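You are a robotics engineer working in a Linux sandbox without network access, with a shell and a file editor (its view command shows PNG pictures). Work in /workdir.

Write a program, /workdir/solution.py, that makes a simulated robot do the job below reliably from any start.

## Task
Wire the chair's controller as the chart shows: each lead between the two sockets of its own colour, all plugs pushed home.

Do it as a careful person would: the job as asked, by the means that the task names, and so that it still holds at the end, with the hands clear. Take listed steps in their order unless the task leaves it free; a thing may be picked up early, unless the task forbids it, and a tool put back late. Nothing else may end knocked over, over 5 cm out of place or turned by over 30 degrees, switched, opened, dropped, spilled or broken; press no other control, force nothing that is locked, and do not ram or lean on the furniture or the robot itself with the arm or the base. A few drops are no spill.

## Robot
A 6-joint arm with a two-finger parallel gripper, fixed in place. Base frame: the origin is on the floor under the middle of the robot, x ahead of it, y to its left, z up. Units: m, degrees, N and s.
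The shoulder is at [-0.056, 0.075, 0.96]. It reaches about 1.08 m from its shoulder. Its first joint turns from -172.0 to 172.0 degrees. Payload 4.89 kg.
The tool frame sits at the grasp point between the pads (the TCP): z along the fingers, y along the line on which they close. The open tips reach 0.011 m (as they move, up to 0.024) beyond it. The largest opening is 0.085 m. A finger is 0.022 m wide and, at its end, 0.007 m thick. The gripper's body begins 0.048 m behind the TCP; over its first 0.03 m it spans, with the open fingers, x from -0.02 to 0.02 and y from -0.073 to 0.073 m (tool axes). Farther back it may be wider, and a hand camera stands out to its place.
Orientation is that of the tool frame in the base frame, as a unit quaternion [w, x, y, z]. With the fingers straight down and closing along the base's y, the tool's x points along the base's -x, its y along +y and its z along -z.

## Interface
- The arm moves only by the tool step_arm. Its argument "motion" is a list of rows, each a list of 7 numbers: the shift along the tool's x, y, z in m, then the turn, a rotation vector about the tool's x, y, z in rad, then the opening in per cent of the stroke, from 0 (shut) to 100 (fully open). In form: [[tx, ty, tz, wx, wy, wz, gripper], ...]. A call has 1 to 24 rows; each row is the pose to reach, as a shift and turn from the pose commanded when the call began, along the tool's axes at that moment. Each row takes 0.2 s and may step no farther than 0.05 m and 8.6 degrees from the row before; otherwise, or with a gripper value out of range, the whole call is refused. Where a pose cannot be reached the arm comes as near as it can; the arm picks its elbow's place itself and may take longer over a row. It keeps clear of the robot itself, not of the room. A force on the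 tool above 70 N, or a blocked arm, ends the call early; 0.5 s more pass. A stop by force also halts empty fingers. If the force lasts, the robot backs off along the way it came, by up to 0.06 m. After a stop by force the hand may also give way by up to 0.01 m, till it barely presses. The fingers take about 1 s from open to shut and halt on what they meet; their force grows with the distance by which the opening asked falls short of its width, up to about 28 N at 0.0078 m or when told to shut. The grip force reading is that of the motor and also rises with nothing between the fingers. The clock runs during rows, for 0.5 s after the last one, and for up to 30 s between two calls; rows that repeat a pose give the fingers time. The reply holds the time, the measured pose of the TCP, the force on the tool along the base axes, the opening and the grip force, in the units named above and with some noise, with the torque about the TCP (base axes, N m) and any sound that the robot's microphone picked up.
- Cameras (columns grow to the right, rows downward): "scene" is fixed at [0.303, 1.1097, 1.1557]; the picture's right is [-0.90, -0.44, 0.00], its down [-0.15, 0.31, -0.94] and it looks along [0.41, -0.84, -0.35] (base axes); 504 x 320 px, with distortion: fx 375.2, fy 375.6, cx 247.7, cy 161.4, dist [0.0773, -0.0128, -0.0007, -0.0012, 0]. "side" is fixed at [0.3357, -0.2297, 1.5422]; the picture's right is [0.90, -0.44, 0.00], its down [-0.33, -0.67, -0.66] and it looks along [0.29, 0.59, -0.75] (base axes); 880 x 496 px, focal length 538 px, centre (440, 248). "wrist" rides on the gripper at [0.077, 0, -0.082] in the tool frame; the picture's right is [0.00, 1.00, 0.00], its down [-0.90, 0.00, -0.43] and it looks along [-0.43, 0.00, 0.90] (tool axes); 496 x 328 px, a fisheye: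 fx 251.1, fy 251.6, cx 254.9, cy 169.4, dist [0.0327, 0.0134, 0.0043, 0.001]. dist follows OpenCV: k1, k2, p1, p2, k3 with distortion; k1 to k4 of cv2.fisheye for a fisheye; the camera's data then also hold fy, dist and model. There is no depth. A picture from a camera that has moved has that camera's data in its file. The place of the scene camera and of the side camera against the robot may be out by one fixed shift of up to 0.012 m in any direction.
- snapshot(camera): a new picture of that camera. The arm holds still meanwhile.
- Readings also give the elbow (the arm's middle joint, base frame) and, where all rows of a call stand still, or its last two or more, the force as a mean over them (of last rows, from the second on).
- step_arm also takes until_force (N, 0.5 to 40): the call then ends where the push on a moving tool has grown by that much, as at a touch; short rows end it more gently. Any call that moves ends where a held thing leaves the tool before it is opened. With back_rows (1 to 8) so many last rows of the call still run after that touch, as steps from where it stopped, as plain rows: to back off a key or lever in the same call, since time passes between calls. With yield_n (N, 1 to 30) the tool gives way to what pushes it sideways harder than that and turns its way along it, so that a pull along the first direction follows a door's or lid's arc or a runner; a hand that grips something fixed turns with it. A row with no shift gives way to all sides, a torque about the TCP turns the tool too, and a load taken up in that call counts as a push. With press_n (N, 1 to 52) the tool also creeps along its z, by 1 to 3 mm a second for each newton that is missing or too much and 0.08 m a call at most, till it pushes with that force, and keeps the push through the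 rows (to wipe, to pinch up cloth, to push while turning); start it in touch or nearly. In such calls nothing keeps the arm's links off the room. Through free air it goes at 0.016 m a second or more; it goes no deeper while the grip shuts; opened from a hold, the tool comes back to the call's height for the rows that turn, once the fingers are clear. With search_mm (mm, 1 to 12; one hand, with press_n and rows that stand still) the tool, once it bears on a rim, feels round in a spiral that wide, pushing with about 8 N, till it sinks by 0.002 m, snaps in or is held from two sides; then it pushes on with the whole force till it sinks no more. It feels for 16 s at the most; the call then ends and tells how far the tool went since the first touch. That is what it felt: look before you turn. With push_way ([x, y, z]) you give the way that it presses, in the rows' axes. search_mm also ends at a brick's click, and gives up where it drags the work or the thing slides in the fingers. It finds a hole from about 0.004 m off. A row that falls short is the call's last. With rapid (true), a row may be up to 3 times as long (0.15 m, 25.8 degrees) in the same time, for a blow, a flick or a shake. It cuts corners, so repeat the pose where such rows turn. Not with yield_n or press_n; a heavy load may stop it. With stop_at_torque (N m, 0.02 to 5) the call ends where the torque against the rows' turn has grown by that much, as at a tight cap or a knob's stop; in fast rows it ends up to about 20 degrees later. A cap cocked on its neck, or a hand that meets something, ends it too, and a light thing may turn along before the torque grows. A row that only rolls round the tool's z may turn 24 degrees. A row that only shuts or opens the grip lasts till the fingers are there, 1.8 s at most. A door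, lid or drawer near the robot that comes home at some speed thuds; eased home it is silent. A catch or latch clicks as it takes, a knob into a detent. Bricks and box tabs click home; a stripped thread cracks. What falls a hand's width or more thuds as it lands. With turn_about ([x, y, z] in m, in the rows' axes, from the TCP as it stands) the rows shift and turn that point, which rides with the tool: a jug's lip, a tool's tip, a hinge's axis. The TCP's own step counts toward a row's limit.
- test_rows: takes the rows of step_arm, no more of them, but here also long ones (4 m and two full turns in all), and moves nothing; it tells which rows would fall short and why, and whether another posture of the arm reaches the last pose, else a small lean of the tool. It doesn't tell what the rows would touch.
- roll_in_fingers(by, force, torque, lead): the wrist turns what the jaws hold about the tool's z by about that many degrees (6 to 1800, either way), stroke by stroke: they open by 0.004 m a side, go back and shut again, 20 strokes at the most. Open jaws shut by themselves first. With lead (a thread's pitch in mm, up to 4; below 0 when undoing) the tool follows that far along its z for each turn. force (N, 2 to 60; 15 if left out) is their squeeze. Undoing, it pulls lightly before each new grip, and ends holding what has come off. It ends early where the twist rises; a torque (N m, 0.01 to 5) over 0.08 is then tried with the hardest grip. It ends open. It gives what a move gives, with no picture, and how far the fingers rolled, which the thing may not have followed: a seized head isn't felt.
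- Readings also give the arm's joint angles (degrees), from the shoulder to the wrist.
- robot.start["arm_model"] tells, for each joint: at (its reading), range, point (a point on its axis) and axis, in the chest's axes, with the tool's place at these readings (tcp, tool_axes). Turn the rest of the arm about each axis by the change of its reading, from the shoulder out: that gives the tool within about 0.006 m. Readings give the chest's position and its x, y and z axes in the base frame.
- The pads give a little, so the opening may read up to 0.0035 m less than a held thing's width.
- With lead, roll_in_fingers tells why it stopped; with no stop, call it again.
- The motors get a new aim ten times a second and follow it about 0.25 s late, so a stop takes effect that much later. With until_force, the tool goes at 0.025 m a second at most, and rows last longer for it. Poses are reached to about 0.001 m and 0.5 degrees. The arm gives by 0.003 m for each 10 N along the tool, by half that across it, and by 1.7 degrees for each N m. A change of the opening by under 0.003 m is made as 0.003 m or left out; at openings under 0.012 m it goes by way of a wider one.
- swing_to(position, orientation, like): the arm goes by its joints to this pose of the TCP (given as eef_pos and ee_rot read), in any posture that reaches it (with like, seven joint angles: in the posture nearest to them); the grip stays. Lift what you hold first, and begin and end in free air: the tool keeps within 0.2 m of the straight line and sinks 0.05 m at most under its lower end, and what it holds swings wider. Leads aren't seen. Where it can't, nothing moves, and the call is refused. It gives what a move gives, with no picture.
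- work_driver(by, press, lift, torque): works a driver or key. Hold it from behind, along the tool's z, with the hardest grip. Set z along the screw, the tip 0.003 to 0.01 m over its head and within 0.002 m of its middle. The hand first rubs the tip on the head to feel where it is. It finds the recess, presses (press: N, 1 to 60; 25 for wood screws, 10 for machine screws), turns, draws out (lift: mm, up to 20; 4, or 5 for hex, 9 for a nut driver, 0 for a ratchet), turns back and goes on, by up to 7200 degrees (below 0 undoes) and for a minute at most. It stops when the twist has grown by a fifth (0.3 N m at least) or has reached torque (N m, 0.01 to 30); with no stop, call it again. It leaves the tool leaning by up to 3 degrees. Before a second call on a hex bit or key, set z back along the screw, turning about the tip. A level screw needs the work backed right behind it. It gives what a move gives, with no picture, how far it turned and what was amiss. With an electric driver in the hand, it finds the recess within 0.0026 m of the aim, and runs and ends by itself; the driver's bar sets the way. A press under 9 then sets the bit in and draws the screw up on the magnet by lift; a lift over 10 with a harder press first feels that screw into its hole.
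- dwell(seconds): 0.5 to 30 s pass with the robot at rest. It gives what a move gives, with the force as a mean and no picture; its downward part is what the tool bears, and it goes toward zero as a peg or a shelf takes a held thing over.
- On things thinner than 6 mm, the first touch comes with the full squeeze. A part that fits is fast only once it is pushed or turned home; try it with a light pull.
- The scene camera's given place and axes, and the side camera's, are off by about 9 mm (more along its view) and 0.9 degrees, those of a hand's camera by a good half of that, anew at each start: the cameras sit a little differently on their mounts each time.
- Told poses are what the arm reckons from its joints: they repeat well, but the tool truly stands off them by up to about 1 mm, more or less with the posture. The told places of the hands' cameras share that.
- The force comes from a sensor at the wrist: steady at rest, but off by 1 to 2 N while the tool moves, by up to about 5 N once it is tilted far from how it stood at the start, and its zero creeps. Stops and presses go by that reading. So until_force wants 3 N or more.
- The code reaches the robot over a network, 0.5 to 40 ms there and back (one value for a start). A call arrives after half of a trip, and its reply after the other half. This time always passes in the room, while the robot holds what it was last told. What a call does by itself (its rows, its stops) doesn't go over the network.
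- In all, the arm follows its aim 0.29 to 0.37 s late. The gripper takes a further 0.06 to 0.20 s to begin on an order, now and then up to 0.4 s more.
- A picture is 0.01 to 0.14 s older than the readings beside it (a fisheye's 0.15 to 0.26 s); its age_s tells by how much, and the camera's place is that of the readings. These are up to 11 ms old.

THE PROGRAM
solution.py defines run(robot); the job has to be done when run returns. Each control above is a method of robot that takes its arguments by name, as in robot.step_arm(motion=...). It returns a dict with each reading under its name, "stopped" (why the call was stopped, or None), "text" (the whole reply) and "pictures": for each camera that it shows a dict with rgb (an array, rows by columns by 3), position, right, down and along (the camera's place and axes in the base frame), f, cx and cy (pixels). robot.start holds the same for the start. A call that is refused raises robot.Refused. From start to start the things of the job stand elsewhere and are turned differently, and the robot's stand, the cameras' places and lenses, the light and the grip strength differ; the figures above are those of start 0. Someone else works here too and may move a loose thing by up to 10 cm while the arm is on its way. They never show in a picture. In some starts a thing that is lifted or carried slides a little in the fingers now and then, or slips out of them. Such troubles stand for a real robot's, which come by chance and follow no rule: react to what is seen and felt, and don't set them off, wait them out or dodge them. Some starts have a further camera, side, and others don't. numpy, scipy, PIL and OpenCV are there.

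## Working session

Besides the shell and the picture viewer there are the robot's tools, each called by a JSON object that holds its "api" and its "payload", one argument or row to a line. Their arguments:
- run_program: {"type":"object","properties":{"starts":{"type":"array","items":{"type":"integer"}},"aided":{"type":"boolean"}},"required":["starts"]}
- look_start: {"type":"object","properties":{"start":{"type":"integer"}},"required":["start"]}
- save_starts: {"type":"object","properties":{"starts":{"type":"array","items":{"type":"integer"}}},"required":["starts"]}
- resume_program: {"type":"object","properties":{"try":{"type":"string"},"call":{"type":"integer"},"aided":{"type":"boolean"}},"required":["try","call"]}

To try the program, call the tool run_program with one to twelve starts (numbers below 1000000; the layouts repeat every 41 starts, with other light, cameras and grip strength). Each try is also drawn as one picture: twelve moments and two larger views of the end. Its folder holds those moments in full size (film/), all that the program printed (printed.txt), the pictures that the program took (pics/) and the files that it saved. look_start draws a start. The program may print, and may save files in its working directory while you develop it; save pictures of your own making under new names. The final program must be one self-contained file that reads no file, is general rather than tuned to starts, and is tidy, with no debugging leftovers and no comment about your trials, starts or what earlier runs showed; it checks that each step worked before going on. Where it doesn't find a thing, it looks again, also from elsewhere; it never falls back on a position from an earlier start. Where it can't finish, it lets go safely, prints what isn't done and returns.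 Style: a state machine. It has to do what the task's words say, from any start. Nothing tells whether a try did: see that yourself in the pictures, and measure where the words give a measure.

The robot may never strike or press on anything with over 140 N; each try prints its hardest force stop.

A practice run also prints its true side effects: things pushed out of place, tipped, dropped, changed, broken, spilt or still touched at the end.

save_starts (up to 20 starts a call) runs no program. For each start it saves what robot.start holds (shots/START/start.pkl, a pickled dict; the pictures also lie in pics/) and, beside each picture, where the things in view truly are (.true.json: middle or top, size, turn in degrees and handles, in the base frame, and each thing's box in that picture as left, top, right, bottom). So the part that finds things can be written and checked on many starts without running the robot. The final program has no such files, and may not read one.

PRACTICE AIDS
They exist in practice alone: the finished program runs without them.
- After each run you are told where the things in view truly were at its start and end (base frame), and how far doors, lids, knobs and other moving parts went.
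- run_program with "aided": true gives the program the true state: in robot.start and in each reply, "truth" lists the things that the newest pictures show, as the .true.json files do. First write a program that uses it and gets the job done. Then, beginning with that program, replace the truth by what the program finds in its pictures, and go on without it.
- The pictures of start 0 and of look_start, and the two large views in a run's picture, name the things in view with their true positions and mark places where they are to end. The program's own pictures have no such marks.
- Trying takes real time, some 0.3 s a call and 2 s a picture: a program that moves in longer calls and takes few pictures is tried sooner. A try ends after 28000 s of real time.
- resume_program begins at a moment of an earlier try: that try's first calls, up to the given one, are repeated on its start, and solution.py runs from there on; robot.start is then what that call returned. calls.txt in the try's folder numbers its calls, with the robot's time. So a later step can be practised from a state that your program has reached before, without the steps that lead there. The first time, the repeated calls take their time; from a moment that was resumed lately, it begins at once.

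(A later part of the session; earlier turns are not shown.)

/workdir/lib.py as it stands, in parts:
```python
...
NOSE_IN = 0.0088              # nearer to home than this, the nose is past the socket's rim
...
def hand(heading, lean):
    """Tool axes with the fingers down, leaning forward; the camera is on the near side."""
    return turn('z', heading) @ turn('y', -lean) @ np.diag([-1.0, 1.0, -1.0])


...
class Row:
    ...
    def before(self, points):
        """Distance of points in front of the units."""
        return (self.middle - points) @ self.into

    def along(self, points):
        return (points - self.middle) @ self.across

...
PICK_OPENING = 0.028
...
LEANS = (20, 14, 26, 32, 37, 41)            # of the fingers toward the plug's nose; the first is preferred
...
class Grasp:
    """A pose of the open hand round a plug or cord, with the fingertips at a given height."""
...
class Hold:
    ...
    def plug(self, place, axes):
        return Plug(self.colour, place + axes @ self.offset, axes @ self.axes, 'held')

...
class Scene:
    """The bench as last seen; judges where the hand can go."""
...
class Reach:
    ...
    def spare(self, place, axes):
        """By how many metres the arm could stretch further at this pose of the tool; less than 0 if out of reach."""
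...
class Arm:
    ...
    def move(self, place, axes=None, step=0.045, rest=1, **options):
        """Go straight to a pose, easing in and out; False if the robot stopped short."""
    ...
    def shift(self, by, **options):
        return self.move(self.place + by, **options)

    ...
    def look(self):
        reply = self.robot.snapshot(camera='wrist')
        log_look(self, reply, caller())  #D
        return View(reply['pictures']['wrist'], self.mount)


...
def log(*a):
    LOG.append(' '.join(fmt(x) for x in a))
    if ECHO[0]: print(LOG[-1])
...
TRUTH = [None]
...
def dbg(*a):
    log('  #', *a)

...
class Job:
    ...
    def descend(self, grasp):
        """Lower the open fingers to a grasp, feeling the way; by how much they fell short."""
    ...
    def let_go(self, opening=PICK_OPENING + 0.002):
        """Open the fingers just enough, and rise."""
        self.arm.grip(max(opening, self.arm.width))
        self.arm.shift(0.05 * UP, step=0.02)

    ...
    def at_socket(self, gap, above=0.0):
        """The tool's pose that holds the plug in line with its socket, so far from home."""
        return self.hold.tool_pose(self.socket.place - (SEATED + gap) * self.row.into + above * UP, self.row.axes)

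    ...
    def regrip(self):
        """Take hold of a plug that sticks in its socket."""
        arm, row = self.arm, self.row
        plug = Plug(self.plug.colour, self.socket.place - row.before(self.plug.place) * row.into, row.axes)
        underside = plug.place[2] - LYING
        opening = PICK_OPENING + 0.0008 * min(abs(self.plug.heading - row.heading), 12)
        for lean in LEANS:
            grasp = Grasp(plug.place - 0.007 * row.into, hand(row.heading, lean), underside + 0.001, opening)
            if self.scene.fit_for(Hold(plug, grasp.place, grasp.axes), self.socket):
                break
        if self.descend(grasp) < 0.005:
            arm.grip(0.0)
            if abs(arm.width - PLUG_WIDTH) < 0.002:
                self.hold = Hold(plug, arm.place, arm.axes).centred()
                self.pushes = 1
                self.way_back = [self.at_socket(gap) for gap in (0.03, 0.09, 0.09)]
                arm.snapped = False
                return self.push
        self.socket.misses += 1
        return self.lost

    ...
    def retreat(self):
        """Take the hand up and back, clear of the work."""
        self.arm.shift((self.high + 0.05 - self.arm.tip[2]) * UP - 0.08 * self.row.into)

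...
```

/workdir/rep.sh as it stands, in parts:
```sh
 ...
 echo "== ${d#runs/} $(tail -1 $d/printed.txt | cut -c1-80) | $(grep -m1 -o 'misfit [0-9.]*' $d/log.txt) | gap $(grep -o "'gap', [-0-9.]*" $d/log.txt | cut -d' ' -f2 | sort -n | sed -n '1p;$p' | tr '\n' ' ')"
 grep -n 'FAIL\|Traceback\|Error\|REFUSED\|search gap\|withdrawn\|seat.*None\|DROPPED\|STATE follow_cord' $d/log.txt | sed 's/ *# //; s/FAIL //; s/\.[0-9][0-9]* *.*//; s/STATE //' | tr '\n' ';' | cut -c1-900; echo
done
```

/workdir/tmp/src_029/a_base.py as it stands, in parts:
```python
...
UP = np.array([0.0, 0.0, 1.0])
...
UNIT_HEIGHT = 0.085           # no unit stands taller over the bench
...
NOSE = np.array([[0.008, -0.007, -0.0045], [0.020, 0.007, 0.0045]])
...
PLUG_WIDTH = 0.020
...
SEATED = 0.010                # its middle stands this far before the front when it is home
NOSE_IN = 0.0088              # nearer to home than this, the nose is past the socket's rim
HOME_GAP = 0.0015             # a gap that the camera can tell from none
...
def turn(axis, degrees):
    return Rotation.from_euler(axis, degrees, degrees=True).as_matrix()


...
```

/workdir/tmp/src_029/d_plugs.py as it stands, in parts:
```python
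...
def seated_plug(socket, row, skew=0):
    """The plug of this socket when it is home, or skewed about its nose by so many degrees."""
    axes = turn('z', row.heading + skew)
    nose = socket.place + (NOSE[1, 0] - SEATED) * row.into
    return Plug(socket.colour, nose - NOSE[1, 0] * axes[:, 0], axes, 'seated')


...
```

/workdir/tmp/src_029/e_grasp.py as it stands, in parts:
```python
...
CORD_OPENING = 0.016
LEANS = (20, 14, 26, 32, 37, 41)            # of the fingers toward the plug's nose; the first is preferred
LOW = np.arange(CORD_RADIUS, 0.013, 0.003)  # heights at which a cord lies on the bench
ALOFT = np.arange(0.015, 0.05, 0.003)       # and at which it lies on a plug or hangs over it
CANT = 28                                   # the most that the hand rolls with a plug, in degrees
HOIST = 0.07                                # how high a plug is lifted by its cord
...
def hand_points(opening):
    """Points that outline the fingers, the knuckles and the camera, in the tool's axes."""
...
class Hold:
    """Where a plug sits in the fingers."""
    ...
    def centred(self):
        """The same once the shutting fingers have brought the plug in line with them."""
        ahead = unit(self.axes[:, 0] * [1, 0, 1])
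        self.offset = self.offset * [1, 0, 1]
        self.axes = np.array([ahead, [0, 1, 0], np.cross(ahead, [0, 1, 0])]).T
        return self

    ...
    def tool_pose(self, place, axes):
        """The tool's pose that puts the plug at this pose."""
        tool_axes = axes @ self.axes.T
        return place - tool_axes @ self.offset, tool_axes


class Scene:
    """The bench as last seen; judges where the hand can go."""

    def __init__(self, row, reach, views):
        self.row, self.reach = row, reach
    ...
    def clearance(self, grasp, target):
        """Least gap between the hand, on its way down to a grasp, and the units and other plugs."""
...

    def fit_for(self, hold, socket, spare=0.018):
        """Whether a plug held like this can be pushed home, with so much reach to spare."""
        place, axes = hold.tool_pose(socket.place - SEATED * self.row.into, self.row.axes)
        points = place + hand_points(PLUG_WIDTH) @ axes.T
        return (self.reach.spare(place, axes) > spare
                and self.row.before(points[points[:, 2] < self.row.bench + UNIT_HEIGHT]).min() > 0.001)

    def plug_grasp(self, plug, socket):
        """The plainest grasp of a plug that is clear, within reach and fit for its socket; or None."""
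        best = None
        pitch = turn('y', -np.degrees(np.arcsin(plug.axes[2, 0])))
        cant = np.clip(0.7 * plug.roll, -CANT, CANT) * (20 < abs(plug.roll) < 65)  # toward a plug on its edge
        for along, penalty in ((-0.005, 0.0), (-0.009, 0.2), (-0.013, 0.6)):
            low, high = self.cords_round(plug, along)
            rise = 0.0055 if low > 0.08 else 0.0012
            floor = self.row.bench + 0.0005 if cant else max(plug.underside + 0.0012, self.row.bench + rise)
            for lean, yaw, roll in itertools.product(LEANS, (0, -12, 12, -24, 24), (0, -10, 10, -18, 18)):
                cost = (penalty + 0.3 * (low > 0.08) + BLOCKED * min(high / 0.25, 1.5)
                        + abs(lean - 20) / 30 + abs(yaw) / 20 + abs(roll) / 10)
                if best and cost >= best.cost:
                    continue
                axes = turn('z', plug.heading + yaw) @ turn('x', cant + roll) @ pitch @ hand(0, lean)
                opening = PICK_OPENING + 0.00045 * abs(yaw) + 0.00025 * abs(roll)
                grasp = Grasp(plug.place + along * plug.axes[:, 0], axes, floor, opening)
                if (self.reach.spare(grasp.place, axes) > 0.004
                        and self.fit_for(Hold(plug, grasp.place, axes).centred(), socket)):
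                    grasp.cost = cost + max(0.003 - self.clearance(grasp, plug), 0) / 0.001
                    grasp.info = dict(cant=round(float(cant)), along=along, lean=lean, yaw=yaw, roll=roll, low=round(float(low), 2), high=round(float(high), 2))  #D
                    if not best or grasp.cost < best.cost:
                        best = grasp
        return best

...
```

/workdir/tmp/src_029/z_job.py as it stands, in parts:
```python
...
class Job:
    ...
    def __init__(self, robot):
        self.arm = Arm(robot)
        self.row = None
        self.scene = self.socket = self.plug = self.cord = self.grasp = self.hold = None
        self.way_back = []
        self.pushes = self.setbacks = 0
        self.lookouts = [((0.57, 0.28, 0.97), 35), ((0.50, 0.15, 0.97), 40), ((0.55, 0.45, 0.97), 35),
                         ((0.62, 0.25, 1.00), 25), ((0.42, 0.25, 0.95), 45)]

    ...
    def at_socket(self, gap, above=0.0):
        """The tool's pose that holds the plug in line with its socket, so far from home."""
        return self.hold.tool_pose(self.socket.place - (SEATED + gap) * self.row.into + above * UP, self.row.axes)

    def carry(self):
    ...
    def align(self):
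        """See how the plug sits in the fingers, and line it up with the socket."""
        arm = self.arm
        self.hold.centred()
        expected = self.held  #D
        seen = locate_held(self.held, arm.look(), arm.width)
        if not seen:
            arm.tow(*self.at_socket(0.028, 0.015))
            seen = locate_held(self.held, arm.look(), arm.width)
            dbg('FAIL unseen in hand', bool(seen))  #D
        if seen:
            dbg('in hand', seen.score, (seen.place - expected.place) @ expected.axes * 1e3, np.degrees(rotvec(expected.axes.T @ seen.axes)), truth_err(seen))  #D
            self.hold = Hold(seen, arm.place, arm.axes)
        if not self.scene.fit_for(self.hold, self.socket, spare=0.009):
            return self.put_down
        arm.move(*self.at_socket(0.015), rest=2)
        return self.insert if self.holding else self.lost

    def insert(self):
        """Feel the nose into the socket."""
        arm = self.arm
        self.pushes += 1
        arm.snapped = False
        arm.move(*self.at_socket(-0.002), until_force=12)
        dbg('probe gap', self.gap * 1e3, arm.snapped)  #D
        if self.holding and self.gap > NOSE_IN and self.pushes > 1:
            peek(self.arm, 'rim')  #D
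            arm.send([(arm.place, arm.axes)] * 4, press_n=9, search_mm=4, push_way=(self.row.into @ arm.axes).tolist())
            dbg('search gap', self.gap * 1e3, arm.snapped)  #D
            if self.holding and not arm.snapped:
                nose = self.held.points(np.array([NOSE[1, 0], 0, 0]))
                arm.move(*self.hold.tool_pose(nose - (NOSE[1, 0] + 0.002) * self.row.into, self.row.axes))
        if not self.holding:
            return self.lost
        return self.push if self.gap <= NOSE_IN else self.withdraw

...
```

View /workdir/tmp/a.png

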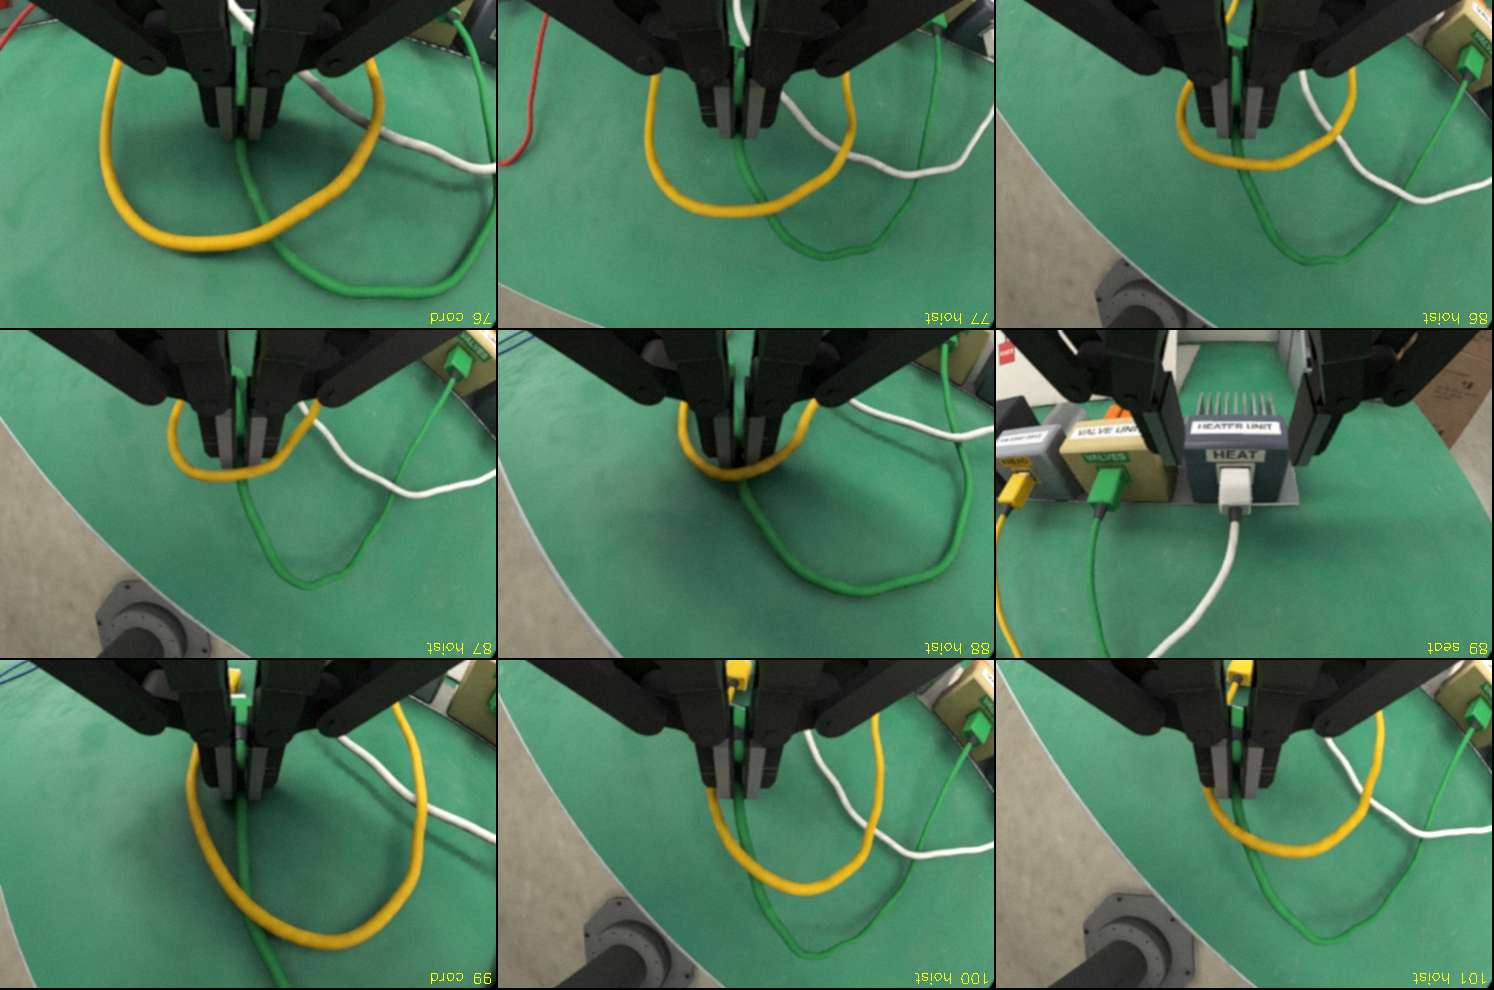

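```bash
cd /workdir
python3 - <<'E'
def edit(p, pairs):
    s=open(p).read()
    for a,b in pairs:
        assert s.count(a)==1,(a,s.count(a))
        s=s.replace(a,b)
    open(p,'w').write(s)
edit('src/e_grasp.py',[
("""CANT = 28 ""","""SLANT = 5                                   # the most that a plug goes in askew, in degrees
PUSH_REACH = 0.006                          # reach to spare for the push home
CANT = 28 """),
('''    def fit_for(self, hold, socket, spare=0.018):
        """Whether a plug held like this can be pushed home, with so much reach to spare."""
        place, axes = hold.tool_pose(socket.place - SEATED * self.row.into, self.row.axes)
        points = place + hand_points(PLUG_WIDTH) @ axes.T
        return (self.reach.spare(place, axes) > spare
                and self.row.before(points[points[:, 2] < self.row.bench + UNIT_HEIGHT]).min() > 0.001)
''','''    def slant_for(self, hold, socket, spare=PUSH_REACH):
        """The least slant at which a plug held like this can be pushed home with so much reach to spare; or None."""
        row = self.row
        for slant in sorted(np.arange(-SLANT, SLANT + 0.1, 0.5), key=abs):
            place, axes = hold.nose_pose(socket.place + NOSE_DEPTH * row.into, row.axes, slant)
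            if self.reach.spare(place, axes) > spare:
                points = place + hand_points(PLUG_WIDTH) @ axes.T
                return slant if row.before(points[points[:, 2] < row.bench + UNIT_HEIGHT]).min() > 0.001 else None
        return None
'''),
('''        tool_axes = axes @ self.axes.T
        return place - tool_axes @ self.offset, tool_axes
''','''        tool_axes = axes @ self.axes.T
        return place - tool_axes @ self.offset, tool_axes

    def nose_pose(self, nose, axes, slant):
        """The same for the tip of its nose, with the hand slanted sideways about that by so many degrees."""
        axes = axes @ self.axes.T @ turn('x', slant) @ self.axes
        return self.tool_pose(nose - NOSE[1, 0] * axes[:, 0], axes)
'''),
('''                if (self.reach.spare(grasp.place, axes) > 0.004
                        and self.fit_for(Hold(plug, grasp.place, axes).centred(), socket)):
                    grasp.cost = cost + max(0.003 - self.clearance(grasp, plug), 0) / 0.001
''','''                slant = self.slant_for(Hold(plug, grasp.place, axes).centred(), socket)
                if slant is not None and self.reach.spare(grasp.place, axes) > 0.004:
                    grasp.cost = cost + abs(slant) / 5 + max(0.003 - self.clearance(grasp, plug), 0) / 0.001
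'''),
("cant=round(float(cant)),","cant=round(float(cant)), slant=float(slant),"),
("LEANS = (20, 14, 26, 32, 37, 41)    ","LEANS = (20, 14, 26, 32, 37, 41, 44)"),
])
edit('src/a_base.py',[
("NOSE_IN = 0.0088 ","NOSE_DEPTH = NOSE[1, 0] - SEATED  # and the tip of its nose this far behind it\nNOSE_IN = 0.0088 "),
])
edit('src/d_plugs.py',[("socket.place + (NOSE[1, 0] - SEATED) * row.into","socket.place + NOSE_DEPTH * row.into")])
edit('src/z_job.py',[
("        self.pushes = self.setbacks = 0\n","        self.slant = self.pushes = self.setbacks = 0\n"),
("""        return self.hold.tool_pose(self.socket.place - (SEATED + gap) * self.row.into + above * UP, self.row.axes)
""","""        nose = self.socket.place + (NOSE_DEPTH - gap) * self.row.into + above * UP
        return self.hold.nose_pose(nose, self.row.axes, self.slant)
"""),
("""        self.way_back = []
        for pose in poses""","""        self.way_back = []
        self.slant = self.scene.slant_for(self.hold, self.socket, spare=-0.008) or 0
        for pose in poses"""),
("""        if not self.scene.fit_for(self.hold, self.socket, spare=0.009):
            return self.put_down
""","""        self.slant = self.scene.slant_for(self.hold, self.socket)
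        if self.slant is None:
            return self.put_down
"""),
("arm.move(*self.hold.tool_pose(nose - (NOSE[1, 0] + 0.002) * self.row.into, self.row.axes))","arm.move(*self.hold.nose_pose(nose - 0.002 * self.row.into, self.row.axes, self.slant))"),
])
E
grep -n 'fit_for' src/*.py
```

```text
src/z_job.py:436:            if self.scene.fit_for(Hold(plug, grasp.place, grasp.axes), self.socket):
```

```bash
cd /workdir && cat > ed.py <<'E'
def edit(p, pairs):
    s=open(p).read()
    for a,b in pairs:
        assert s.count(a)==1,(a,s.count(a))
        s=s.replace(a,b)
    open(p,'w').write(s)
E
python3 - <<'E'
from ed import edit
edit('src/e_grasp.py',[
("SLANT = 5                                   # the most that a plug goes in askew, in degrees","SLANT = 4.5                                 # the most that a plug is meant to go in askew, in degrees"),
('''    def slant_for(self, hold, socket, spare=PUSH_REACH):
        """The least slant at which a plug held like this can be pushed home with so much reach to spare; or None."""
        row = self.row
        for slant in sorted(np.arange(-SLANT, SLANT + 0.1, 0.5), key=abs):
''','''    def slant_for(self, hold, socket, most=SLANT):
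        """The least slant of the hand that lets the arm push home a plug held like this; or None."""
        row = self.row
        for slant in sorted(np.arange(-most, most + 0.1, 0.5), key=abs):
'''),
("if self.reach.spare(place, axes) > spare:","if self.reach.spare(place, axes) > PUSH_REACH:"),
])
edit('src/z_job.py',[
("""        self.way_back = []
        self.slant = self.scene.slant_for(self.hold, self.socket, spare=-0.008) or 0
""","""        self.way_back, self.slant = [], 0
"""),
("self.slant = self.scene.slant_for(self.hold, self.socket)\n","self.slant = self.scene.slant_for(self.hold, self.socket, SLANT + 1.5)\n        dbg('slant', self.slant)  #D\n"),
("""        for lean in LEANS:
            grasp = Grasp(plug.place - 0.007 * row.into, hand(row.heading, lean), underside + 0.001, opening)
            if self.scene.fit_for(Hold(plug, grasp.place, grasp.axes), self.socket):
                break
        if self.descend(grasp) < 0.005:
""","""        for back, lean in itertools.product((0.007, 0.013), LEANS):
            grasp = Grasp(plug.place - back * row.into, hand(row.heading, lean), underside + 0.001, opening)
            slant = self.scene.slant_for(Hold(plug, grasp.place, grasp.axes), self.socket)
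            if slant == 0:
                break
        self.slant = slant or 0
        if self.descend(Grasp(grasp.tip, grasp.axes @ turn('x', self.slant), underside + 0.001, opening)) < 0.005:
"""),
("""        self.arm.shift((self.high + 0.05""","""        self.arm.opening = max(self.arm.opening, 0.05)
        self.arm.shift((self.high + 0.05"""),
])
E
python3 build.py lib && cat > tmp/e2.py <<'E'

FORCED = [3, 4, 5, 6, 8, 10, -4, -6, -8, 12]
_sf = Scene.slant_for
def forced(self, hold, socket, most=SLANT):
    s = _sf(self, hold, socket, most)
    if most > SLANT and s == 0 and socket.tries == 0:
        return FORCED[sum(x.filled for x in self.row.sockets)]
    return s
Scene.slant_for = forced
E
cat lib.py tmp/e2.py > solution.py
```

```text
(no output)
```

{"api": "run_program", "payload": {
  "starts": [64,175],
  "aided": true
}}

```text
start 64: the program ran to its end; ended at 1155 s after 767 calls; force stops 0; side effects: none; picture: runs/031_start64/film.png
truly, at the start (base frame, m): red lead middle [0.588, 0.401, 0.745]; red plug middle [0.72, 0.407, 0.747], turned -67.0 degrees; red plug middle [0.678, 0.499, 0.747], turned -65.0 degrees; blue lead middle [0.613, 0.644, 0.743]; blue plug middle [0.743, 0.672, 0.747], turned -54.0 degrees; blue plug middle [0.682, 0.757, 0.747], turned -54.0 degrees; yellow lead middle [0.619, 0.333, 0.743]; yellow plug middle [0.751, 0.338, 0.747], turned -111.0 degrees; yellow plug middle [0.713, 0.241, 0.747], turned -111.0 degrees; green lead middle [0.481, 0.357, 0.741]; green plug middle [0.604, 0.41, 0.748], turned -89.0 degrees; green plug middle [0.6, 0.304, 0.747], turned -90.0 degrees; white lead middle [0.597, 0.05, 0.743]; white plug middle [0.699, 0.135, 0.747], turned -73.0 degrees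; white plug middle [0.729, 0.035, 0.747], turned -73.0 degrees
truly, at the end (base frame, m): red lead middle [0.681, 0.54, 0.761]; red plug middle [0.8, 0.484, 0.782], turned -90.0 degrees; red plug middle [0.8, 0.595, 0.782], turned -89.0 degrees; blue lead middle [0.703, 0.59, 0.77]; blue plug middle [0.8, 0.443, 0.782], turned -91.0 degrees; blue plug middle [0.8, 0.735, 0.782], turned -89.0 degrees; yellow lead middle [0.681, 0.299, 0.76]; yellow plug middle [0.8, 0.358, 0.782], turned -90.0 degrees; yellow plug middle [0.8, 0.235, 0.782], turned -90.0 degrees; green lead middle [0.695, 0.272, 0.768]; green plug middle [0.8, 0.4, 0.782], turned -90.0 degrees; green plug middle [0.8, 0.143, 0.782], turned -91.0 degrees; white lead middle [0.697, 0.185, 0.765]; white plug middle [0.8, 0.316, 0.782], turned -89.0 degrees; white plug middle [0.8, 0.051, 0.782], turned -91.0 degrees; limit switch middle [1.006, 0.902, 0.753], turned -90.0 degrees
A red plug was put down, to be taken afresh.
A red plug was put down, to be taken afresh.
A yellow plug was put down, to be taken afresh.
A yellow plug was put down, to be taken afresh.
A white plug was put down, to be taken afresh.
A white plug was put down, to be taken afresh.
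A green plug lay awkwardly and had to be moved by its cord.
A green plug was put down, to be taken afresh.
All leads are wired.
8 1155

start 175: the program ran to its end; ended at 1083 s after 716 calls; force stops 0; side effects: none; picture: runs/031_start175/film.png
truly, at the start (base frame, m): red lead middle [0.569, 0.302, 0.743]; red plug middle [0.693, 0.257, 0.747], turned -87.0 degrees; red plug middle [0.688, 0.361, 0.747], turned -87.0 degrees; blue lead middle [0.509, 0.642, 0.743]; blue plug middle [0.604, 0.55, 0.747], turned -111.0 degrees; blue plug middle [0.642, 0.647, 0.747], turned -111.0 degrees; yellow lead middle [0.572, 0.244, 0.744]; yellow plug middle [0.692, 0.299, 0.747], turned -89.0 degrees; yellow plug middle [0.695, 0.195, 0.747], turned -89.0 degrees; green lead middle [0.547, 0.096, 0.743]; green plug middle [0.677, 0.122, 0.747], turned -102.0 degrees; green plug middle [0.655, 0.02, 0.747], turned -102.0 degrees; white lead middle [0.562, -0.046, 0.743]; white plug middle [0.693, -0.067, 0.747], turned -122.0 degrees; white plug middle [0.638, -0.155, 0.747], turned -122.0 degrees
truly, at the end (base frame, m): red lead middle [0.63, 0.393, 0.76]; red plug middle [0.75, 0.335, 0.782], turned -90.0 degrees; red plug middle [0.75, 0.445, 0.782], turned -90.0 degrees; blue lead middle [0.654, 0.439, 0.77]; blue plug middle [0.75, 0.292, 0.782], turned -90.0 degrees; blue plug middle [0.75, 0.585, 0.782], turned -90.0 degrees; yellow lead middle [0.631, 0.148, 0.76]; yellow plug middle [0.75, 0.208, 0.782], turned -90.0 degrees; yellow plug middle [0.75, 0.086, 0.782], turned -90.0 degrees; green lead middle [0.646, 0.122, 0.764]; green plug middle [0.75, 0.25, 0.782], turned -90.0 degrees; green plug middle [0.75, -0.008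, 0.782], turned -90.0 degrees; white lead middle [0.65, 0.03, 0.764]; white plug middle [0.75, 0.166, 0.782], turned -90.0 degrees; white plug middle [0.75, -0.1, 0.782], turned -90.0 degrees; limit switch middle [0.956, 0.752, 0.753], turned -90.0 degrees
A yellow plug is not home.
A yellow plug was put down, to be taken afresh.
A red plug was put down, to be taken afresh.
A red plug was put down, to be taken afresh.
A green plug was put down, to be taken afresh.
A green plug was put down, to be taken afresh.
A white plug is not home.
A white plug was put down, to be taken afresh.
A blue plug was put down, to be taken afresh.
A blue plug was put down, to be taken afresh.
All leads are wired.
10 1083
```

```bash
cd /workdir && for s in 64 175; do echo == $s; grep '# slant\|# probe\|# push\|# search\|# chosen\|FAIL\|# grasp' runs/031_start$s/log.txt | sed 's/  # //; s/\(\.[0-9]\)[0-9]*/\1/g; s/chosen \([a-z]*\).*/\n\1/; s/grasp.*slant.: \([-0-9.]*\), .along.: \([-0-9.]*\), .lean.: \([0-9]*\).*/L\3/; s/ gap//; s/\[.*//; s/False/-/; s/True/SNAP/' | tr '\n' ';' | sed 's/;;/\n/g' | cut -c1-260; echo; done
```

```text
== 64
;red;L20;slant 3;probe 7.7 -;push 7.0 - ;slant 3;probe 7.2 -;push 6.5 - ;slant 3;probe 6.9 -;push 6.8 - ;slant 3;probe 6.6 -;push 6.0 - ;FAIL put_down red
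red;L20;slant 0.;probe 4.7 -;push 0.1 SNAP ;push 0.1 SNAP 
red;L20;slant 4;probe 8.2 -;push 7.0 - ;slant 4;probe 7.1 -;push 6.8 - ;slant 4;probe 7.0 -;push 6.4 - ;slant 4;probe 6.7 -;push 5.5 - ;FAIL put_down red
red;L20;slant 0.;probe 4.0 -;push -0.1 SNAP 
yellow;L20;slant 5;probe 8.0 -;push 7.3 - ;slant 5;probe 7.4 -;push 6.1 - ;slant 5;probe 5.9 -;push 5.2 - ;slant 5;probe 5.7 -;push 4.4 - ;FAIL put_down yellow
yellow;L20;slant 5;probe 8.6 -;push 7.6 - ;slant 5;probe 7.2 -;push 6.6 - ;slant 5;probe 6.8 -;push 5.4 - ;slant 5;probe 5.9 -;push 5.6 - ;FAIL put_down yellow
yellow;L20;slant 0.;probe 3.7 -;push -0.3 SNAP 
yellow;L20;slant 0.;probe 1.5 SNAP;push -0.1 SNAP 
white;L20;slant 8;probe 9.2 -;slant 8;probe 9.1 -;search 8.5 -;slant 8;probe 9.1 -;search 8.5 -;slant 8;probe 9.0 -;search 9.0 -;FAIL put_down white
white;L20;slant 8;probe 8.5 -;push 7.1 - ;slant 8;probe 6.8 -;push 6.0 - ;slant 8;probe 6.6 -;push 5.3 - ;slant 8;probe 6.6 -;push 5.9 - ;FAIL put_down white
white;L20;slant 0.;probe 2.0 -;push 0.1 SNAP 
white;L20;slant 0.;probe 2.4 -;push 0.2 SNAP 
blue;L20;slant -4;probe 8.1 -;push 6.7 - ;slant -4;probe 6.4 -;push 1.9 - ;push -1.7 SNAP ;push -1.6 SNAP 
blue;L44;slant -4.5;probe 7.8 -;push 2.7 SNAP ;push -0.0 SNAP ;push -0.0 SNAP 
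green;L20;FAIL hoist green
green;L20;slant 0.;probe 2.6 -;push 0.3 SNAP 
green;L20;slant 12;probe 8.1 -;push 7.7 - ;slant 12;probe 8.4 -;push 7.6 - ;slant 12;probe 8.3 -;push 7.1 - ;slant 12;probe 7.4 -;push 6.1 - ;FAIL put_down green
green;L20;slant 0.;probe 3.3 -;push -0.6 SNAP ;

== 175
;yellow;L20;slant 3;probe 7.3 -;push -3.9 SNAP ;FAIL inspect yellow;push -0.9 - 
yellow;L14;slant 4;probe 9.0 -;slant 4;probe 7.7 -;push -2.2 - ;slant None;FAIL put_down yellow
yellow;L20;slant 0.;probe 9.2 -;slant 0.;probe 8.8 -;search 4.3 -;push -0.8 SNAP 
red;L20;slant 5;probe 7.7 -;push -2.0 - ;slant None;FAIL put_down red
red;L20;slant 0.;probe 3.6 -;push -0.9 SNAP 
red;L20;slant 6;probe 8.2 -;push -1.3 - ;slant None;FAIL put_down red
red;L20;slant 0.;probe 2.7 -;push -0.1 SNAP 
green;L20;slant 8;probe 7.9 -;push -1.5 - ;slant None;FAIL put_down green
green;L20;slant 8;probe 8.5 -;push -0.5 - ;slant None;FAIL put_down green
green;L20;slant 0.;probe 2.8 -;push -1.8 SNAP 
green;L20;slant 0.;probe 3.6 -;push -1.2 SNAP 
white;L20;slant -4;probe 7.8 -;push -2.2 - ;FAIL inspect white
white;L20;slant 0.;probe 1.3 -;push -0.0 SNAP 
white;L20;FAIL put_down white
white;L20;slant 0.;probe 1.3 SNAP;push -0.4 SNAP 
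blue;L20;slant -8;probe 9.7 -;slant -8;probe 8.2 -;push -1.6 - ;slant None;FAIL put_down blue
blue;L20;slant -8;probe 8.2 -;push 0.0 - ;slant None;FAIL put_down blue
blue;L20;slant 0.;probe 3.0 -;push -1.1 SNAP 
blue;L20;slant 0.;probe 3.5 -;push -1.3 SNAP ;
```

```bash
cd /workdir
cat > tmp/e3.py <<'E'

TRIALS = [(0, 0), (3, 0), (0, 3), (6, 0), (0, 6), (3, 3), (9, 0), (0, 9), (12, 0), (0, 0)]
def nose_pose(self, nose, axes, slant):
    if isinstance(slant, tuple):
        axes = axes @ turn('z', slant[0]) @ turn('x', slant[1])
    return self.tool_pose(nose - NOSE[1, 0] * axes[:, 0], axes)
Hold.nose_pose = nose_pose
def far_grasp(self, plug, socket):
    axes = turn('z', plug.heading) @ hand(0, 44)
    g = Grasp(plug.place - 0.013 * plug.axes[:, 0], axes, plug.underside + 0.0012, PICK_OPENING)
    g.info = {}
    g.cost = 0 if plug.colour == 'blue' else 20
    return g
Scene.plug_grasp = far_grasp
_nc = next_colours
def next_colours(plugs, row):
    return ['blue']
class Exp(Job):
    def true_gap(self):
        self.arm.look()
        T = [t for t in TRUTH[0] if t['name'] == 'blue plug']
        t = min(T, key=lambda t: np.linalg.norm(np.array(t['centre']) - self.socket.place))
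        face = round((self.socket.place[0] - 0.01) / 0.05) * 0.05
        return round(1e3 * (face - t['centre'][0]), 1), round(t['yaw'] + 90, 1), round(t['tilt'] - 90, 1)
    def insert(self):
        arm = self.arm
        if not TRIALS:
            self.let_go(); return None
        self.slant = TRIALS.pop(0)
        arm.move(*self.at_socket(0.015), rest=2)
        a = self.true_gap()
        arm.snapped = False
        arm.move(*self.at_socket(-0.002), until_force=12)
        b = self.true_gap()
        out = []
        for f in (8, 8):
            if self.gap > NOSE_IN + 0.0005 or arm.snapped: break
            arm.shift((self.gap + 0.004) * self.row.into, until_force=f)
            out.append((self.true_gap(), round(self.gap * 1e3, 1), round(arm.force[0])))
        print(self.slant, a, b, out, arm.snapped, arm.width)
        arm.shift((self.gap - 0.017) * self.row.into, until_force=30)
        if not self.holding: return self.lost
        self.slant = 0
        arm.move(*self.at_socket(0.017))
        return self.align
Job = Exp
E
cat lib.py tmp/e3.py > solution.py
```

```text
(no output)
```

{"api": "run_program", "payload": {
  "starts": [175,216],
  "aided": true
}}

```text
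start 175: the program ran to its end; ended at 170 s after 161 calls; force stops 0; side effects: none; picture: runs/032_start175/film.png
truly, at the start (base frame, m): red lead middle [0.569, 0.302, 0.743]; red plug middle [0.693, 0.257, 0.747], turned -87.0 degrees; red plug middle [0.688, 0.361, 0.747], turned -87.0 degrees; blue lead middle [0.509, 0.642, 0.743]; blue plug middle [0.604, 0.55, 0.747], turned -111.0 degrees; blue plug middle [0.642, 0.647, 0.747], turned -111.0 degrees; yellow lead middle [0.572, 0.244, 0.744]; yellow plug middle [0.692, 0.299, 0.747], turned -89.0 degrees; yellow plug middle [0.695, 0.195, 0.747], turned -89.0 degrees; green lead middle [0.547, 0.096, 0.743]; green plug middle [0.677, 0.122, 0.747], turned -102.0 degrees; green plug middle [0.655, 0.02, 0.747], turned -102.0 degrees; white lead middle [0.562, -0.046, 0.743]; white plug middle [0.693, -0.067, 0.747], turned -122.0 degrees; white plug middle [0.638, -0.155, 0.747], turned -122.0 degrees
truly, at the end (base frame, m): red lead middle [0.569, 0.302, 0.743]; red plug middle [0.693, 0.257, 0.747], turned -87.0 degrees; red plug middle [0.688, 0.361, 0.747], turned -87.0 degrees; blue lead middle [0.611, 0.421, 0.747]; blue plug middle [0.736, 0.292, 0.749], turned -115.0 degrees; blue plug middle [0.647, 0.61, 0.747], turned -15.0 degrees; yellow lead middle [0.572, 0.244, 0.744]; yellow plug middle [0.692, 0.299, 0.747], turned -89.0 degrees; yellow plug middle [0.695, 0.195, 0.747], turned -89.0 degrees; green lead middle [0.547, 0.096, 0.743]; green plug middle [0.677, 0.122, 0.747], turned -102.0 degrees; green plug middle [0.655, 0.02, 0.747], turned -102.0 degrees; white lead middle [0.562, -0.046, 0.743]; white plug middle [0.693, -0.067, 0.747], turned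 -122.0 degrees; white plug middle [0.638, -0.155, 0.747], turned -122.0 degrees; wiring chart middle [1.0, 0.178, 0.873], turned -89.0 degrees
(0, 0) (19.0, 0.0, -8) (10.0, 0.0, -8) [((10.0, 0.0, -8), np.float64(6.2), 0), ((10.0, 0.0, -8), np.float64(6.1), 0)] False 0.0201
(3, 0) (18.0, 3.0, 0) (5.0, 3.0, 1) [((1.0, 3.0, 1), np.float64(-3.2), -11)] True 0.0201
(0, 3) (20.0, 0.0, -1) (8.0, 0.0, -1) [((8.0, 0.0, -1), np.float64(4.1), -1), ((8.0, 0.0, -1), np.float64(4.1), 0)] False 0.0201
(6, 0) (19.0, 6.0, 0) (5.0, 6.0, -1) [((4.0, 6.0, -1), np.float64(0.1), -1), ((4.0, 6.0, -1), np.float64(0.1), 0)] False 0.0201
(0, 6) (19.0, 0.0, 0) (9.0, 0.0, 0) [((9.0, 0.0, 0), np.float64(4.5), 0), ((9.0, 0.0, 0), np.float64(4.5), 0)] False 0.0201
(3, 3) (19.0, 3.0, 0) (8.0, 3.0, 0) [((8.0, 2.0, 0), np.float64(3.8), 0), ((8.0, 2.0, 0), np.float64(3.8), 0)] False 0.0201
(9, 0) (18.0, 9.0, 0) (5.0, 10.0, 0) [((5.0, 10.0, 0), np.float64(0.9), -1), ((5.0, 10.0, 0), np.float64(0.9), -1)] False 0.0201
(0, 9) (19.0, 0.0, 0) (9.0, 0.0, 0) [((9.0, 0.0, 0), np.float64(4.5), -1), ((9.0, 0.0, 0), np.float64(4.5), -1)] False 0.0201
(12, 0) (19.0, 12.0, 0) (5.0, 12.0, 0) [((5.0, 12.0, 0), np.float64(1.0), -2), ((5.0, 12.0, 0), np.float64(1.0), -1)] False 0.0201
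(0, 0) (19.0, 0.0, 0) (5.0, 0.0, 0) [((0.0, 0.0, 0), np.float64(-4.3), -8)] True 0.0201

start 216: the program ran to its end; ended at 169 s after 165 calls; force stops 0; side effects: none; picture: runs/032_start216/film.png
truly, at the start (base frame, m): red lead middle [0.569, 0.302, 0.743]; red plug middle [0.693, 0.257, 0.747], turned -87.0 degrees; red plug middle [0.688, 0.361, 0.747], turned -87.0 degrees; blue lead middle [0.509, 0.642, 0.743]; blue plug middle [0.604, 0.55, 0.747], turned -111.0 degrees; blue plug middle [0.642, 0.647, 0.747], turned -111.0 degrees; yellow lead middle [0.572, 0.244, 0.744]; yellow plug middle [0.692, 0.299, 0.747], turned -89.0 degrees; yellow plug middle [0.695, 0.195, 0.747], turned -89.0 degrees; green lead middle [0.547, 0.096, 0.743]; green plug middle [0.677, 0.122, 0.747], turned -102.0 degrees; green plug middle [0.655, 0.02, 0.747], turned -102.0 degrees; white lead middle [0.562, -0.046, 0.743]; white plug middle [0.693, -0.067, 0.747], turned -122.0 degrees; white plug middle [0.638, -0.155, 0.747], turned -122.0 degrees
truly, at the end (base frame, m): red lead middle [0.569, 0.302, 0.743]; red plug middle [0.693, 0.257, 0.747], turned -87.0 degrees; red plug middle [0.688, 0.361, 0.747], turned -87.0 degrees; blue lead middle [0.614, 0.422, 0.747]; blue plug middle [0.739, 0.289, 0.749], turned -117.0 degrees; blue plug middle [0.647, 0.613, 0.747], turned -14.0 degrees; yellow lead middle [0.572, 0.244, 0.744]; yellow plug middle [0.692, 0.299, 0.747], turned -89.0 degrees; yellow plug middle [0.695, 0.195, 0.747], turned -89.0 degrees; green lead middle [0.547, 0.096, 0.743]; green plug middle [0.677, 0.122, 0.747], turned -102.0 degrees; green plug middle [0.655, 0.02, 0.747], turned -102.0 degrees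; white lead middle [0.562, -0.046, 0.743]; white plug middle [0.693, -0.067, 0.747], turned -122.0 degrees; white plug middle [0.638, -0.155, 0.747], turned -122.0 degrees; wiring chart middle [1.0, 0.178, 0.873], turned -89.0 degrees
(0, 0) (15.0, 0.0, 1) (4.0, 0.0, 1) [((4.0, 0.0, 1), np.float64(4.2), -2), ((2.0, 0.0, 1), np.float64(1.9), 4)] False 0.0201
(3, 0) (15.0, 3.0, 2) (4.0, 3.0, 2) [((4.0, 3.0, 2), np.float64(3.9), -2), ((3.0, 3.0, 2), np.float64(2.8), 0)] False 0.0201
(0, 3) (15.0, 0.0, 1) (8.0, 0.0, 1) [((8.0, 0.0, 1), np.float64(7.3), -2), ((8.0, 0.0, 1), np.float64(7.3), -3)] False 0.0201
(6, 0) (14.0, 5.0, 1) (4.0, 6.0, 1) [((4.0, 6.0, 1), np.float64(3.6), -2), ((4.0, 6.0, 1), np.float64(3.3), -1)] False 0.0201
(0, 6) (16.0, 0.0, 1) (8.0, -1.0, 0) [((8.0, -1.0, 0), np.float64(7.9), -3), ((8.0, -1.0, 0), np.float64(7.9), -2)] False 0.0201
(3, 3) (15.0, 3.0, 0) (8.0, 3.0, 0) [((8.0, 3.0, 0), np.float64(7.3), -1), ((8.0, 3.0, 0), np.float64(7.3), -2)] False 0.0201
(9, 0) (15.0, 9.0, 0) (5.0, 9.0, 0) [((5.0, 9.0, 0), np.float64(4.7), -3), ((5.0, 9.0, 0), np.float64(4.7), -3)] False 0.0201
(0, 9) (15.0, 0.0, -1) (9.0, 0.0, -1) [((9.0, 0.0, -1), np.float64(8.5), -3), ((9.0, 0.0, -1), np.float64(8.4), -3)] False 0.0201
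(12, 0) (14.0, 12.0, 0) (5.0, 12.0, 0) [((5.0, 12.0, 0), np.float64(4.7), -2), ((5.0, 12.0, 0), np.float64(4.7), -1)] False 0.0201
(0, 0) (15.0, 0.0, 0) (4.0, 0.0, 0) [((4.0, 0.0, 0), np.float64(3.7), -1), ((2.0, 0.0, 0), np.float64(1.9), 2)] False 0.0201
```

```bash
cd /workdir
python3 - <<'E'
from ed import edit
edit('src/e_grasp.py',[
("SLANT = 4.5                                 # the most that a plug is meant to go in askew, in degrees","SLANT = 8                                   # the most that a plug is meant to go in sideways, in degrees"),
('''        """The least slant of the hand that lets the arm push home a plug held like this; or None."""
        row = self.row
        for slant in sorted(np.arange(-most, most + 0.1, 0.5), key=abs):
            place, axes = hold.nose_pose(socket.place + NOSE_DEPTH * row.into, row.axes, slant)
''','''        """The least turn off the socket's line at which the arm can push home a plug held like this; or None."""
        row = self.row
        for slant in sorted(range(-most, most + 1), key=abs):
            place, axes = hold.nose_pose(socket.place + NOSE_DEPTH * row.into, row.heading + slant)
'''),
('''    def nose_pose(self, nose, axes, slant):
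        """The same for the tip of its nose, with the hand slanted sideways about that by so many degrees."""
        axes = axes @ self.axes.T @ turn('x', slant) @ self.axes
''','''    def nose_pose(self, nose, heading):
        """The tool's pose that holds the plug level at this heading, with the tip of its nose here."""
        axes = turn('z', heading)
'''),
])
edit('src/z_job.py',[
("self.hold.nose_pose(nose, self.row.axes, self.slant)","self.hold.nose_pose(nose, self.row.heading + self.slant)"),
("nose - 0.002 * self.row.into, self.row.axes, self.slant)","nose - 0.002 * self.row.into, self.row.heading + self.slant)"),
("SLANT + 1.5","SLANT + 3"),
("Grasp(grasp.tip, grasp.axes @ turn('x', self.slant), underside","Grasp(grasp.tip, turn('z', self.slant) @ grasp.axes, underside"),
])
E
python3 build.py lib && cat > tmp/e2.py <<'E'

FORCED = [3, 5, 7, 9, 12, 16, 5, 7, 9, 20]
_sf = Scene.slant_for
def forced(self, hold, socket, most=SLANT):
    s = _sf(self, hold, socket, most)
    if most > SLANT and s == 0 and socket.tries == 0:
        return FORCED[sum(x.filled for x in self.row.sockets)]
    if most == SLANT and socket.tries == 0 and hold.axes[2, 0] < np.sin(np.radians(40)):
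        return None
    return s
Scene.slant_for = forced
E
cat lib.py tmp/e2.py > solution.py; cat > ins.sh <<'E'
#!/bin/bash
for d in runs/$1_start*; do echo == $d; grep '# slant\|# probe\|# push\|# search\|# chosen\|FAIL\|# grasp\|# in hand\|STATE check_all\|# seat' $d/log.txt | sed '/STATE check_all/,$d' | sed "s/  # //; s/chosen \([a-z]*\).*/\n\1/; s/grasp.*along.: -0.0*\([0-9]*\), .lean.: \([0-9]*\).*/L\2\/\1/; s/in hand.*err \[ *\([-0-9.]*\) .*/e\1/; s/seat [a-z]* ([0-9.]*, 'gap', \([-0-9.]*\), \([-0-9.]*\),.*/SEAT \1 \2/; s/\(\.[0-9]\)[0-9]*/\1/g; s/ gap//; s/ \[ *\([-0-9]*\).*/ F\1/; s/ False//; s/True/SNAP/" | tr '\n' ';' | sed 's/;;/\n/g' | cut -c1-300; echo; done
E
chmod +x ins.sh
```

```text
(no output)
```

{"api": "run_program", "payload": {
  "starts": [175,177,105],
  "aided": true
}}

```text
start 175: the program ran to its end; ended at 1008 s after 680 calls; force stops 0; side effects: none; picture: runs/033_start175/film.png
truly, at the start (base frame, m): red lead middle [0.569, 0.302, 0.743]; red plug middle [0.693, 0.257, 0.747], turned -87.0 degrees; red plug middle [0.688, 0.361, 0.747], turned -87.0 degrees; blue lead middle [0.509, 0.642, 0.743]; blue plug middle [0.604, 0.55, 0.747], turned -111.0 degrees; blue plug middle [0.642, 0.647, 0.747], turned -111.0 degrees; yellow lead middle [0.572, 0.244, 0.744]; yellow plug middle [0.692, 0.299, 0.747], turned -89.0 degrees; yellow plug middle [0.695, 0.195, 0.747], turned -89.0 degrees; green lead middle [0.547, 0.096, 0.743]; green plug middle [0.677, 0.122, 0.747], turned -102.0 degrees; green plug middle [0.655, 0.02, 0.747], turned -102.0 degrees; white lead middle [0.562, -0.046, 0.743]; white plug middle [0.693, -0.067, 0.747], turned -122.0 degrees; white plug middle [0.638, -0.155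, 0.747], turned -122.0 degrees
truly, at the end (base frame, m): red lead middle [0.63, 0.389, 0.76]; red plug middle [0.75, 0.335, 0.782], turned -90.0 degrees; red plug middle [0.75, 0.445, 0.781], turned -90.0 degrees; blue lead middle [0.654, 0.439, 0.769]; blue plug middle [0.75, 0.293, 0.782], turned -90.0 degrees; blue plug middle [0.75, 0.586, 0.782], turned -90.0 degrees; yellow lead middle [0.631, 0.146, 0.759]; yellow plug middle [0.75, 0.208, 0.782], turned -89.0 degrees; yellow plug middle [0.75, 0.085, 0.782], turned -91.0 degrees; green lead middle [0.647, 0.122, 0.763]; green plug middle [0.75, 0.25, 0.782], turned -90.0 degrees; green plug middle [0.75, -0.008, 0.782], turned -90.0 degrees; white lead middle [0.65, 0.03, 0.762]; white plug middle [0.75, 0.166, 0.782], turned -90.0 degrees; white plug middle [0.75, -0.1, 0.782], turned -90.0 degrees; limit switch middle [0.956, 0.752, 0.753], turned -90.0 degrees
A yellow plug is not home.
A red plug is not home.
A red plug is not home.
A green plug is not home.
A green plug is not home.
A white plug is not home.
A white plug was put down, to be taken afresh.
A white plug may have come loose.
A white plug is not home.
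A blue plug is not home.
A green plug is not home.
A green plug lay awkwardly and had to be moved by its cord.
A blue plug may have come loose.
A blue plug is not home.
All leads are wired.
14 1008

start 177: the program ran to its end; ended at 832 s after 571 calls; force stops 0; side effects: none; picture: runs/033_start177/film.png
truly, at the start (base frame, m): red lead middle [0.652, 0.442, 0.743]; red plug middle [0.759, 0.364, 0.747], turned -103.0 degrees; red plug middle [0.783, 0.465, 0.747], turned -103.0 degrees; blue lead middle [0.648, 0.658, 0.743]; blue plug middle [0.719, 0.546, 0.747], turned -124.0 degrees; blue plug middle [0.778, 0.632, 0.747], turned -124.0 degrees; yellow lead middle [0.637, 0.3, 0.743]; yellow plug middle [0.769, 0.308, 0.747], turned -110.0 degrees; yellow plug middle [0.734, 0.21, 0.747], turned -110.0 degrees; green lead middle [0.688, 0.041, 0.743]; green plug middle [0.791, 0.124, 0.747], turned -75.0 degrees; green plug middle [0.819, 0.023, 0.747], turned -75.0 degrees; white lead middle [0.66, -0.168, 0.743]; white plug middle [0.761, -0.082, 0.747], turned -73.0 degrees; white plug middle [0.792, -0.181, 0.747], turned -73.0 degrees
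truly, at the end (base frame, m): red lead middle [0.731, 0.387, 0.76]; red plug middle [0.85, 0.335, 0.782], turned -90.0 degrees; red plug middle [0.85, 0.446, 0.782], turned -90.0 degrees; blue lead middle [0.754, 0.438, 0.769]; blue plug middle [0.85, 0.293, 0.782], turned -90.0 degrees; blue plug middle [0.85, 0.585, 0.782], turned -90.0 degrees; yellow lead middle [0.731, 0.147, 0.761]; yellow plug middle [0.85, 0.208, 0.782], turned -90.0 degrees; yellow plug middle [0.85, 0.086, 0.782], turned -90.0 degrees; green lead middle [0.746, 0.123, 0.765]; green plug middle [0.85, 0.251, 0.782], turned -90.0 degrees; green plug middle [0.85, -0.008, 0.782], turned -90.0 degrees; white lead middle [0.747, 0.035, 0.768]; white plug middle [0.85, 0.166, 0.782], turned -90.0 degrees; white plug middle [0.85, -0.1, 0.782], turned -90.0 degrees; wiring chart middle [1.109, 0.336, 0.873], turned -93.0 degrees
A yellow plug is not home.
A yellow plug is not home.
A red plug is not home.
A red plug is not home.
A green plug is not home.
A green plug has left the fingers.
A green plug is not home.
A green plug is not home.
A white plug is not home.
A white plug is not home.
A blue plug was put down, to be taken afresh.
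A blue plug is not home.
All leads are wired.
12 832

start 105: the program ran to its end; ended at 1336 s after 908 calls; force stops 0; side effects: none; picture: runs/033_start105/film.png
truly, at the start (base frame, m): red lead middle [0.588, 0.401, 0.745]; red plug middle [0.72, 0.407, 0.747], turned -67.0 degrees; red plug middle [0.678, 0.498, 0.747], turned -65.0 degrees; blue lead middle [0.614, 0.643, 0.743]; blue plug middle [0.743, 0.672, 0.747], turned -54.0 degrees; blue plug middle [0.683, 0.757, 0.747], turned -54.0 degrees; yellow lead middle [0.619, 0.333, 0.743]; yellow plug middle [0.751, 0.337, 0.747], turned -111.0 degrees; yellow plug middle [0.713, 0.24, 0.747], turned -111.0 degrees; green lead middle [0.481, 0.357, 0.741]; green plug middle [0.604, 0.409, 0.748], turned -89.0 degrees; green plug middle [0.6, 0.304, 0.747], turned -90.0 degrees; white lead middle [0.597, 0.049, 0.743]; white plug middle [0.699, 0.135, 0.747], turned -73.0 degrees; white plug middle [0.729, 0.035, 0.747], turned -73.0 degrees
truly, at the end (base frame, m): red lead middle [0.681, 0.535, 0.762]; red plug middle [0.8, 0.484, 0.782], turned -90.0 degrees; red plug middle [0.8, 0.595, 0.782], turned -90.0 degrees; blue lead middle [0.703, 0.587, 0.768]; blue plug middle [0.8, 0.442, 0.782], turned -91.0 degrees; blue plug middle [0.8, 0.735, 0.782], turned -87.0 degrees; yellow lead middle [0.681, 0.296, 0.76]; yellow plug middle [0.8, 0.358, 0.782], turned -90.0 degrees; yellow plug middle [0.8, 0.235, 0.782], turned -90.0 degrees; green lead middle [0.695, 0.271, 0.768]; green plug middle [0.8, 0.4, 0.782], turned -90.0 degrees; green plug middle [0.8, 0.142, 0.782], turned -90.0 degrees; white lead middle [0.697, 0.184, 0.765]; white plug middle [0.8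, 0.316, 0.782], turned -90.0 degrees; white plug middle [0.8, 0.05, 0.782], turned -91.0 degrees
A red plug is not home.
A yellow plug was put down, to be taken afresh.
A yellow plug has left the fingers.
A yellow plug was put down, to be taken afresh.
A white plug was put down, to be taken afresh.
A white plug was put down, to be taken afresh.
A blue plug is not home.
A green plug was put down, to be taken afresh.
A green plug lay awkwardly and had to be moved by its cord.
A green plug lay awkwardly and had to be moved by its cord.
A blue plug may have come loose.
A blue plug is not home.
A green plug lay awkwardly and had to be moved by its cord.
A red plug is no longer seen in its socket.
A red plug may have come loose.
A red plug is not home.
A red plug lay awkwardly and had to be moved by its cord.
All leads are wired.
16 1336
```

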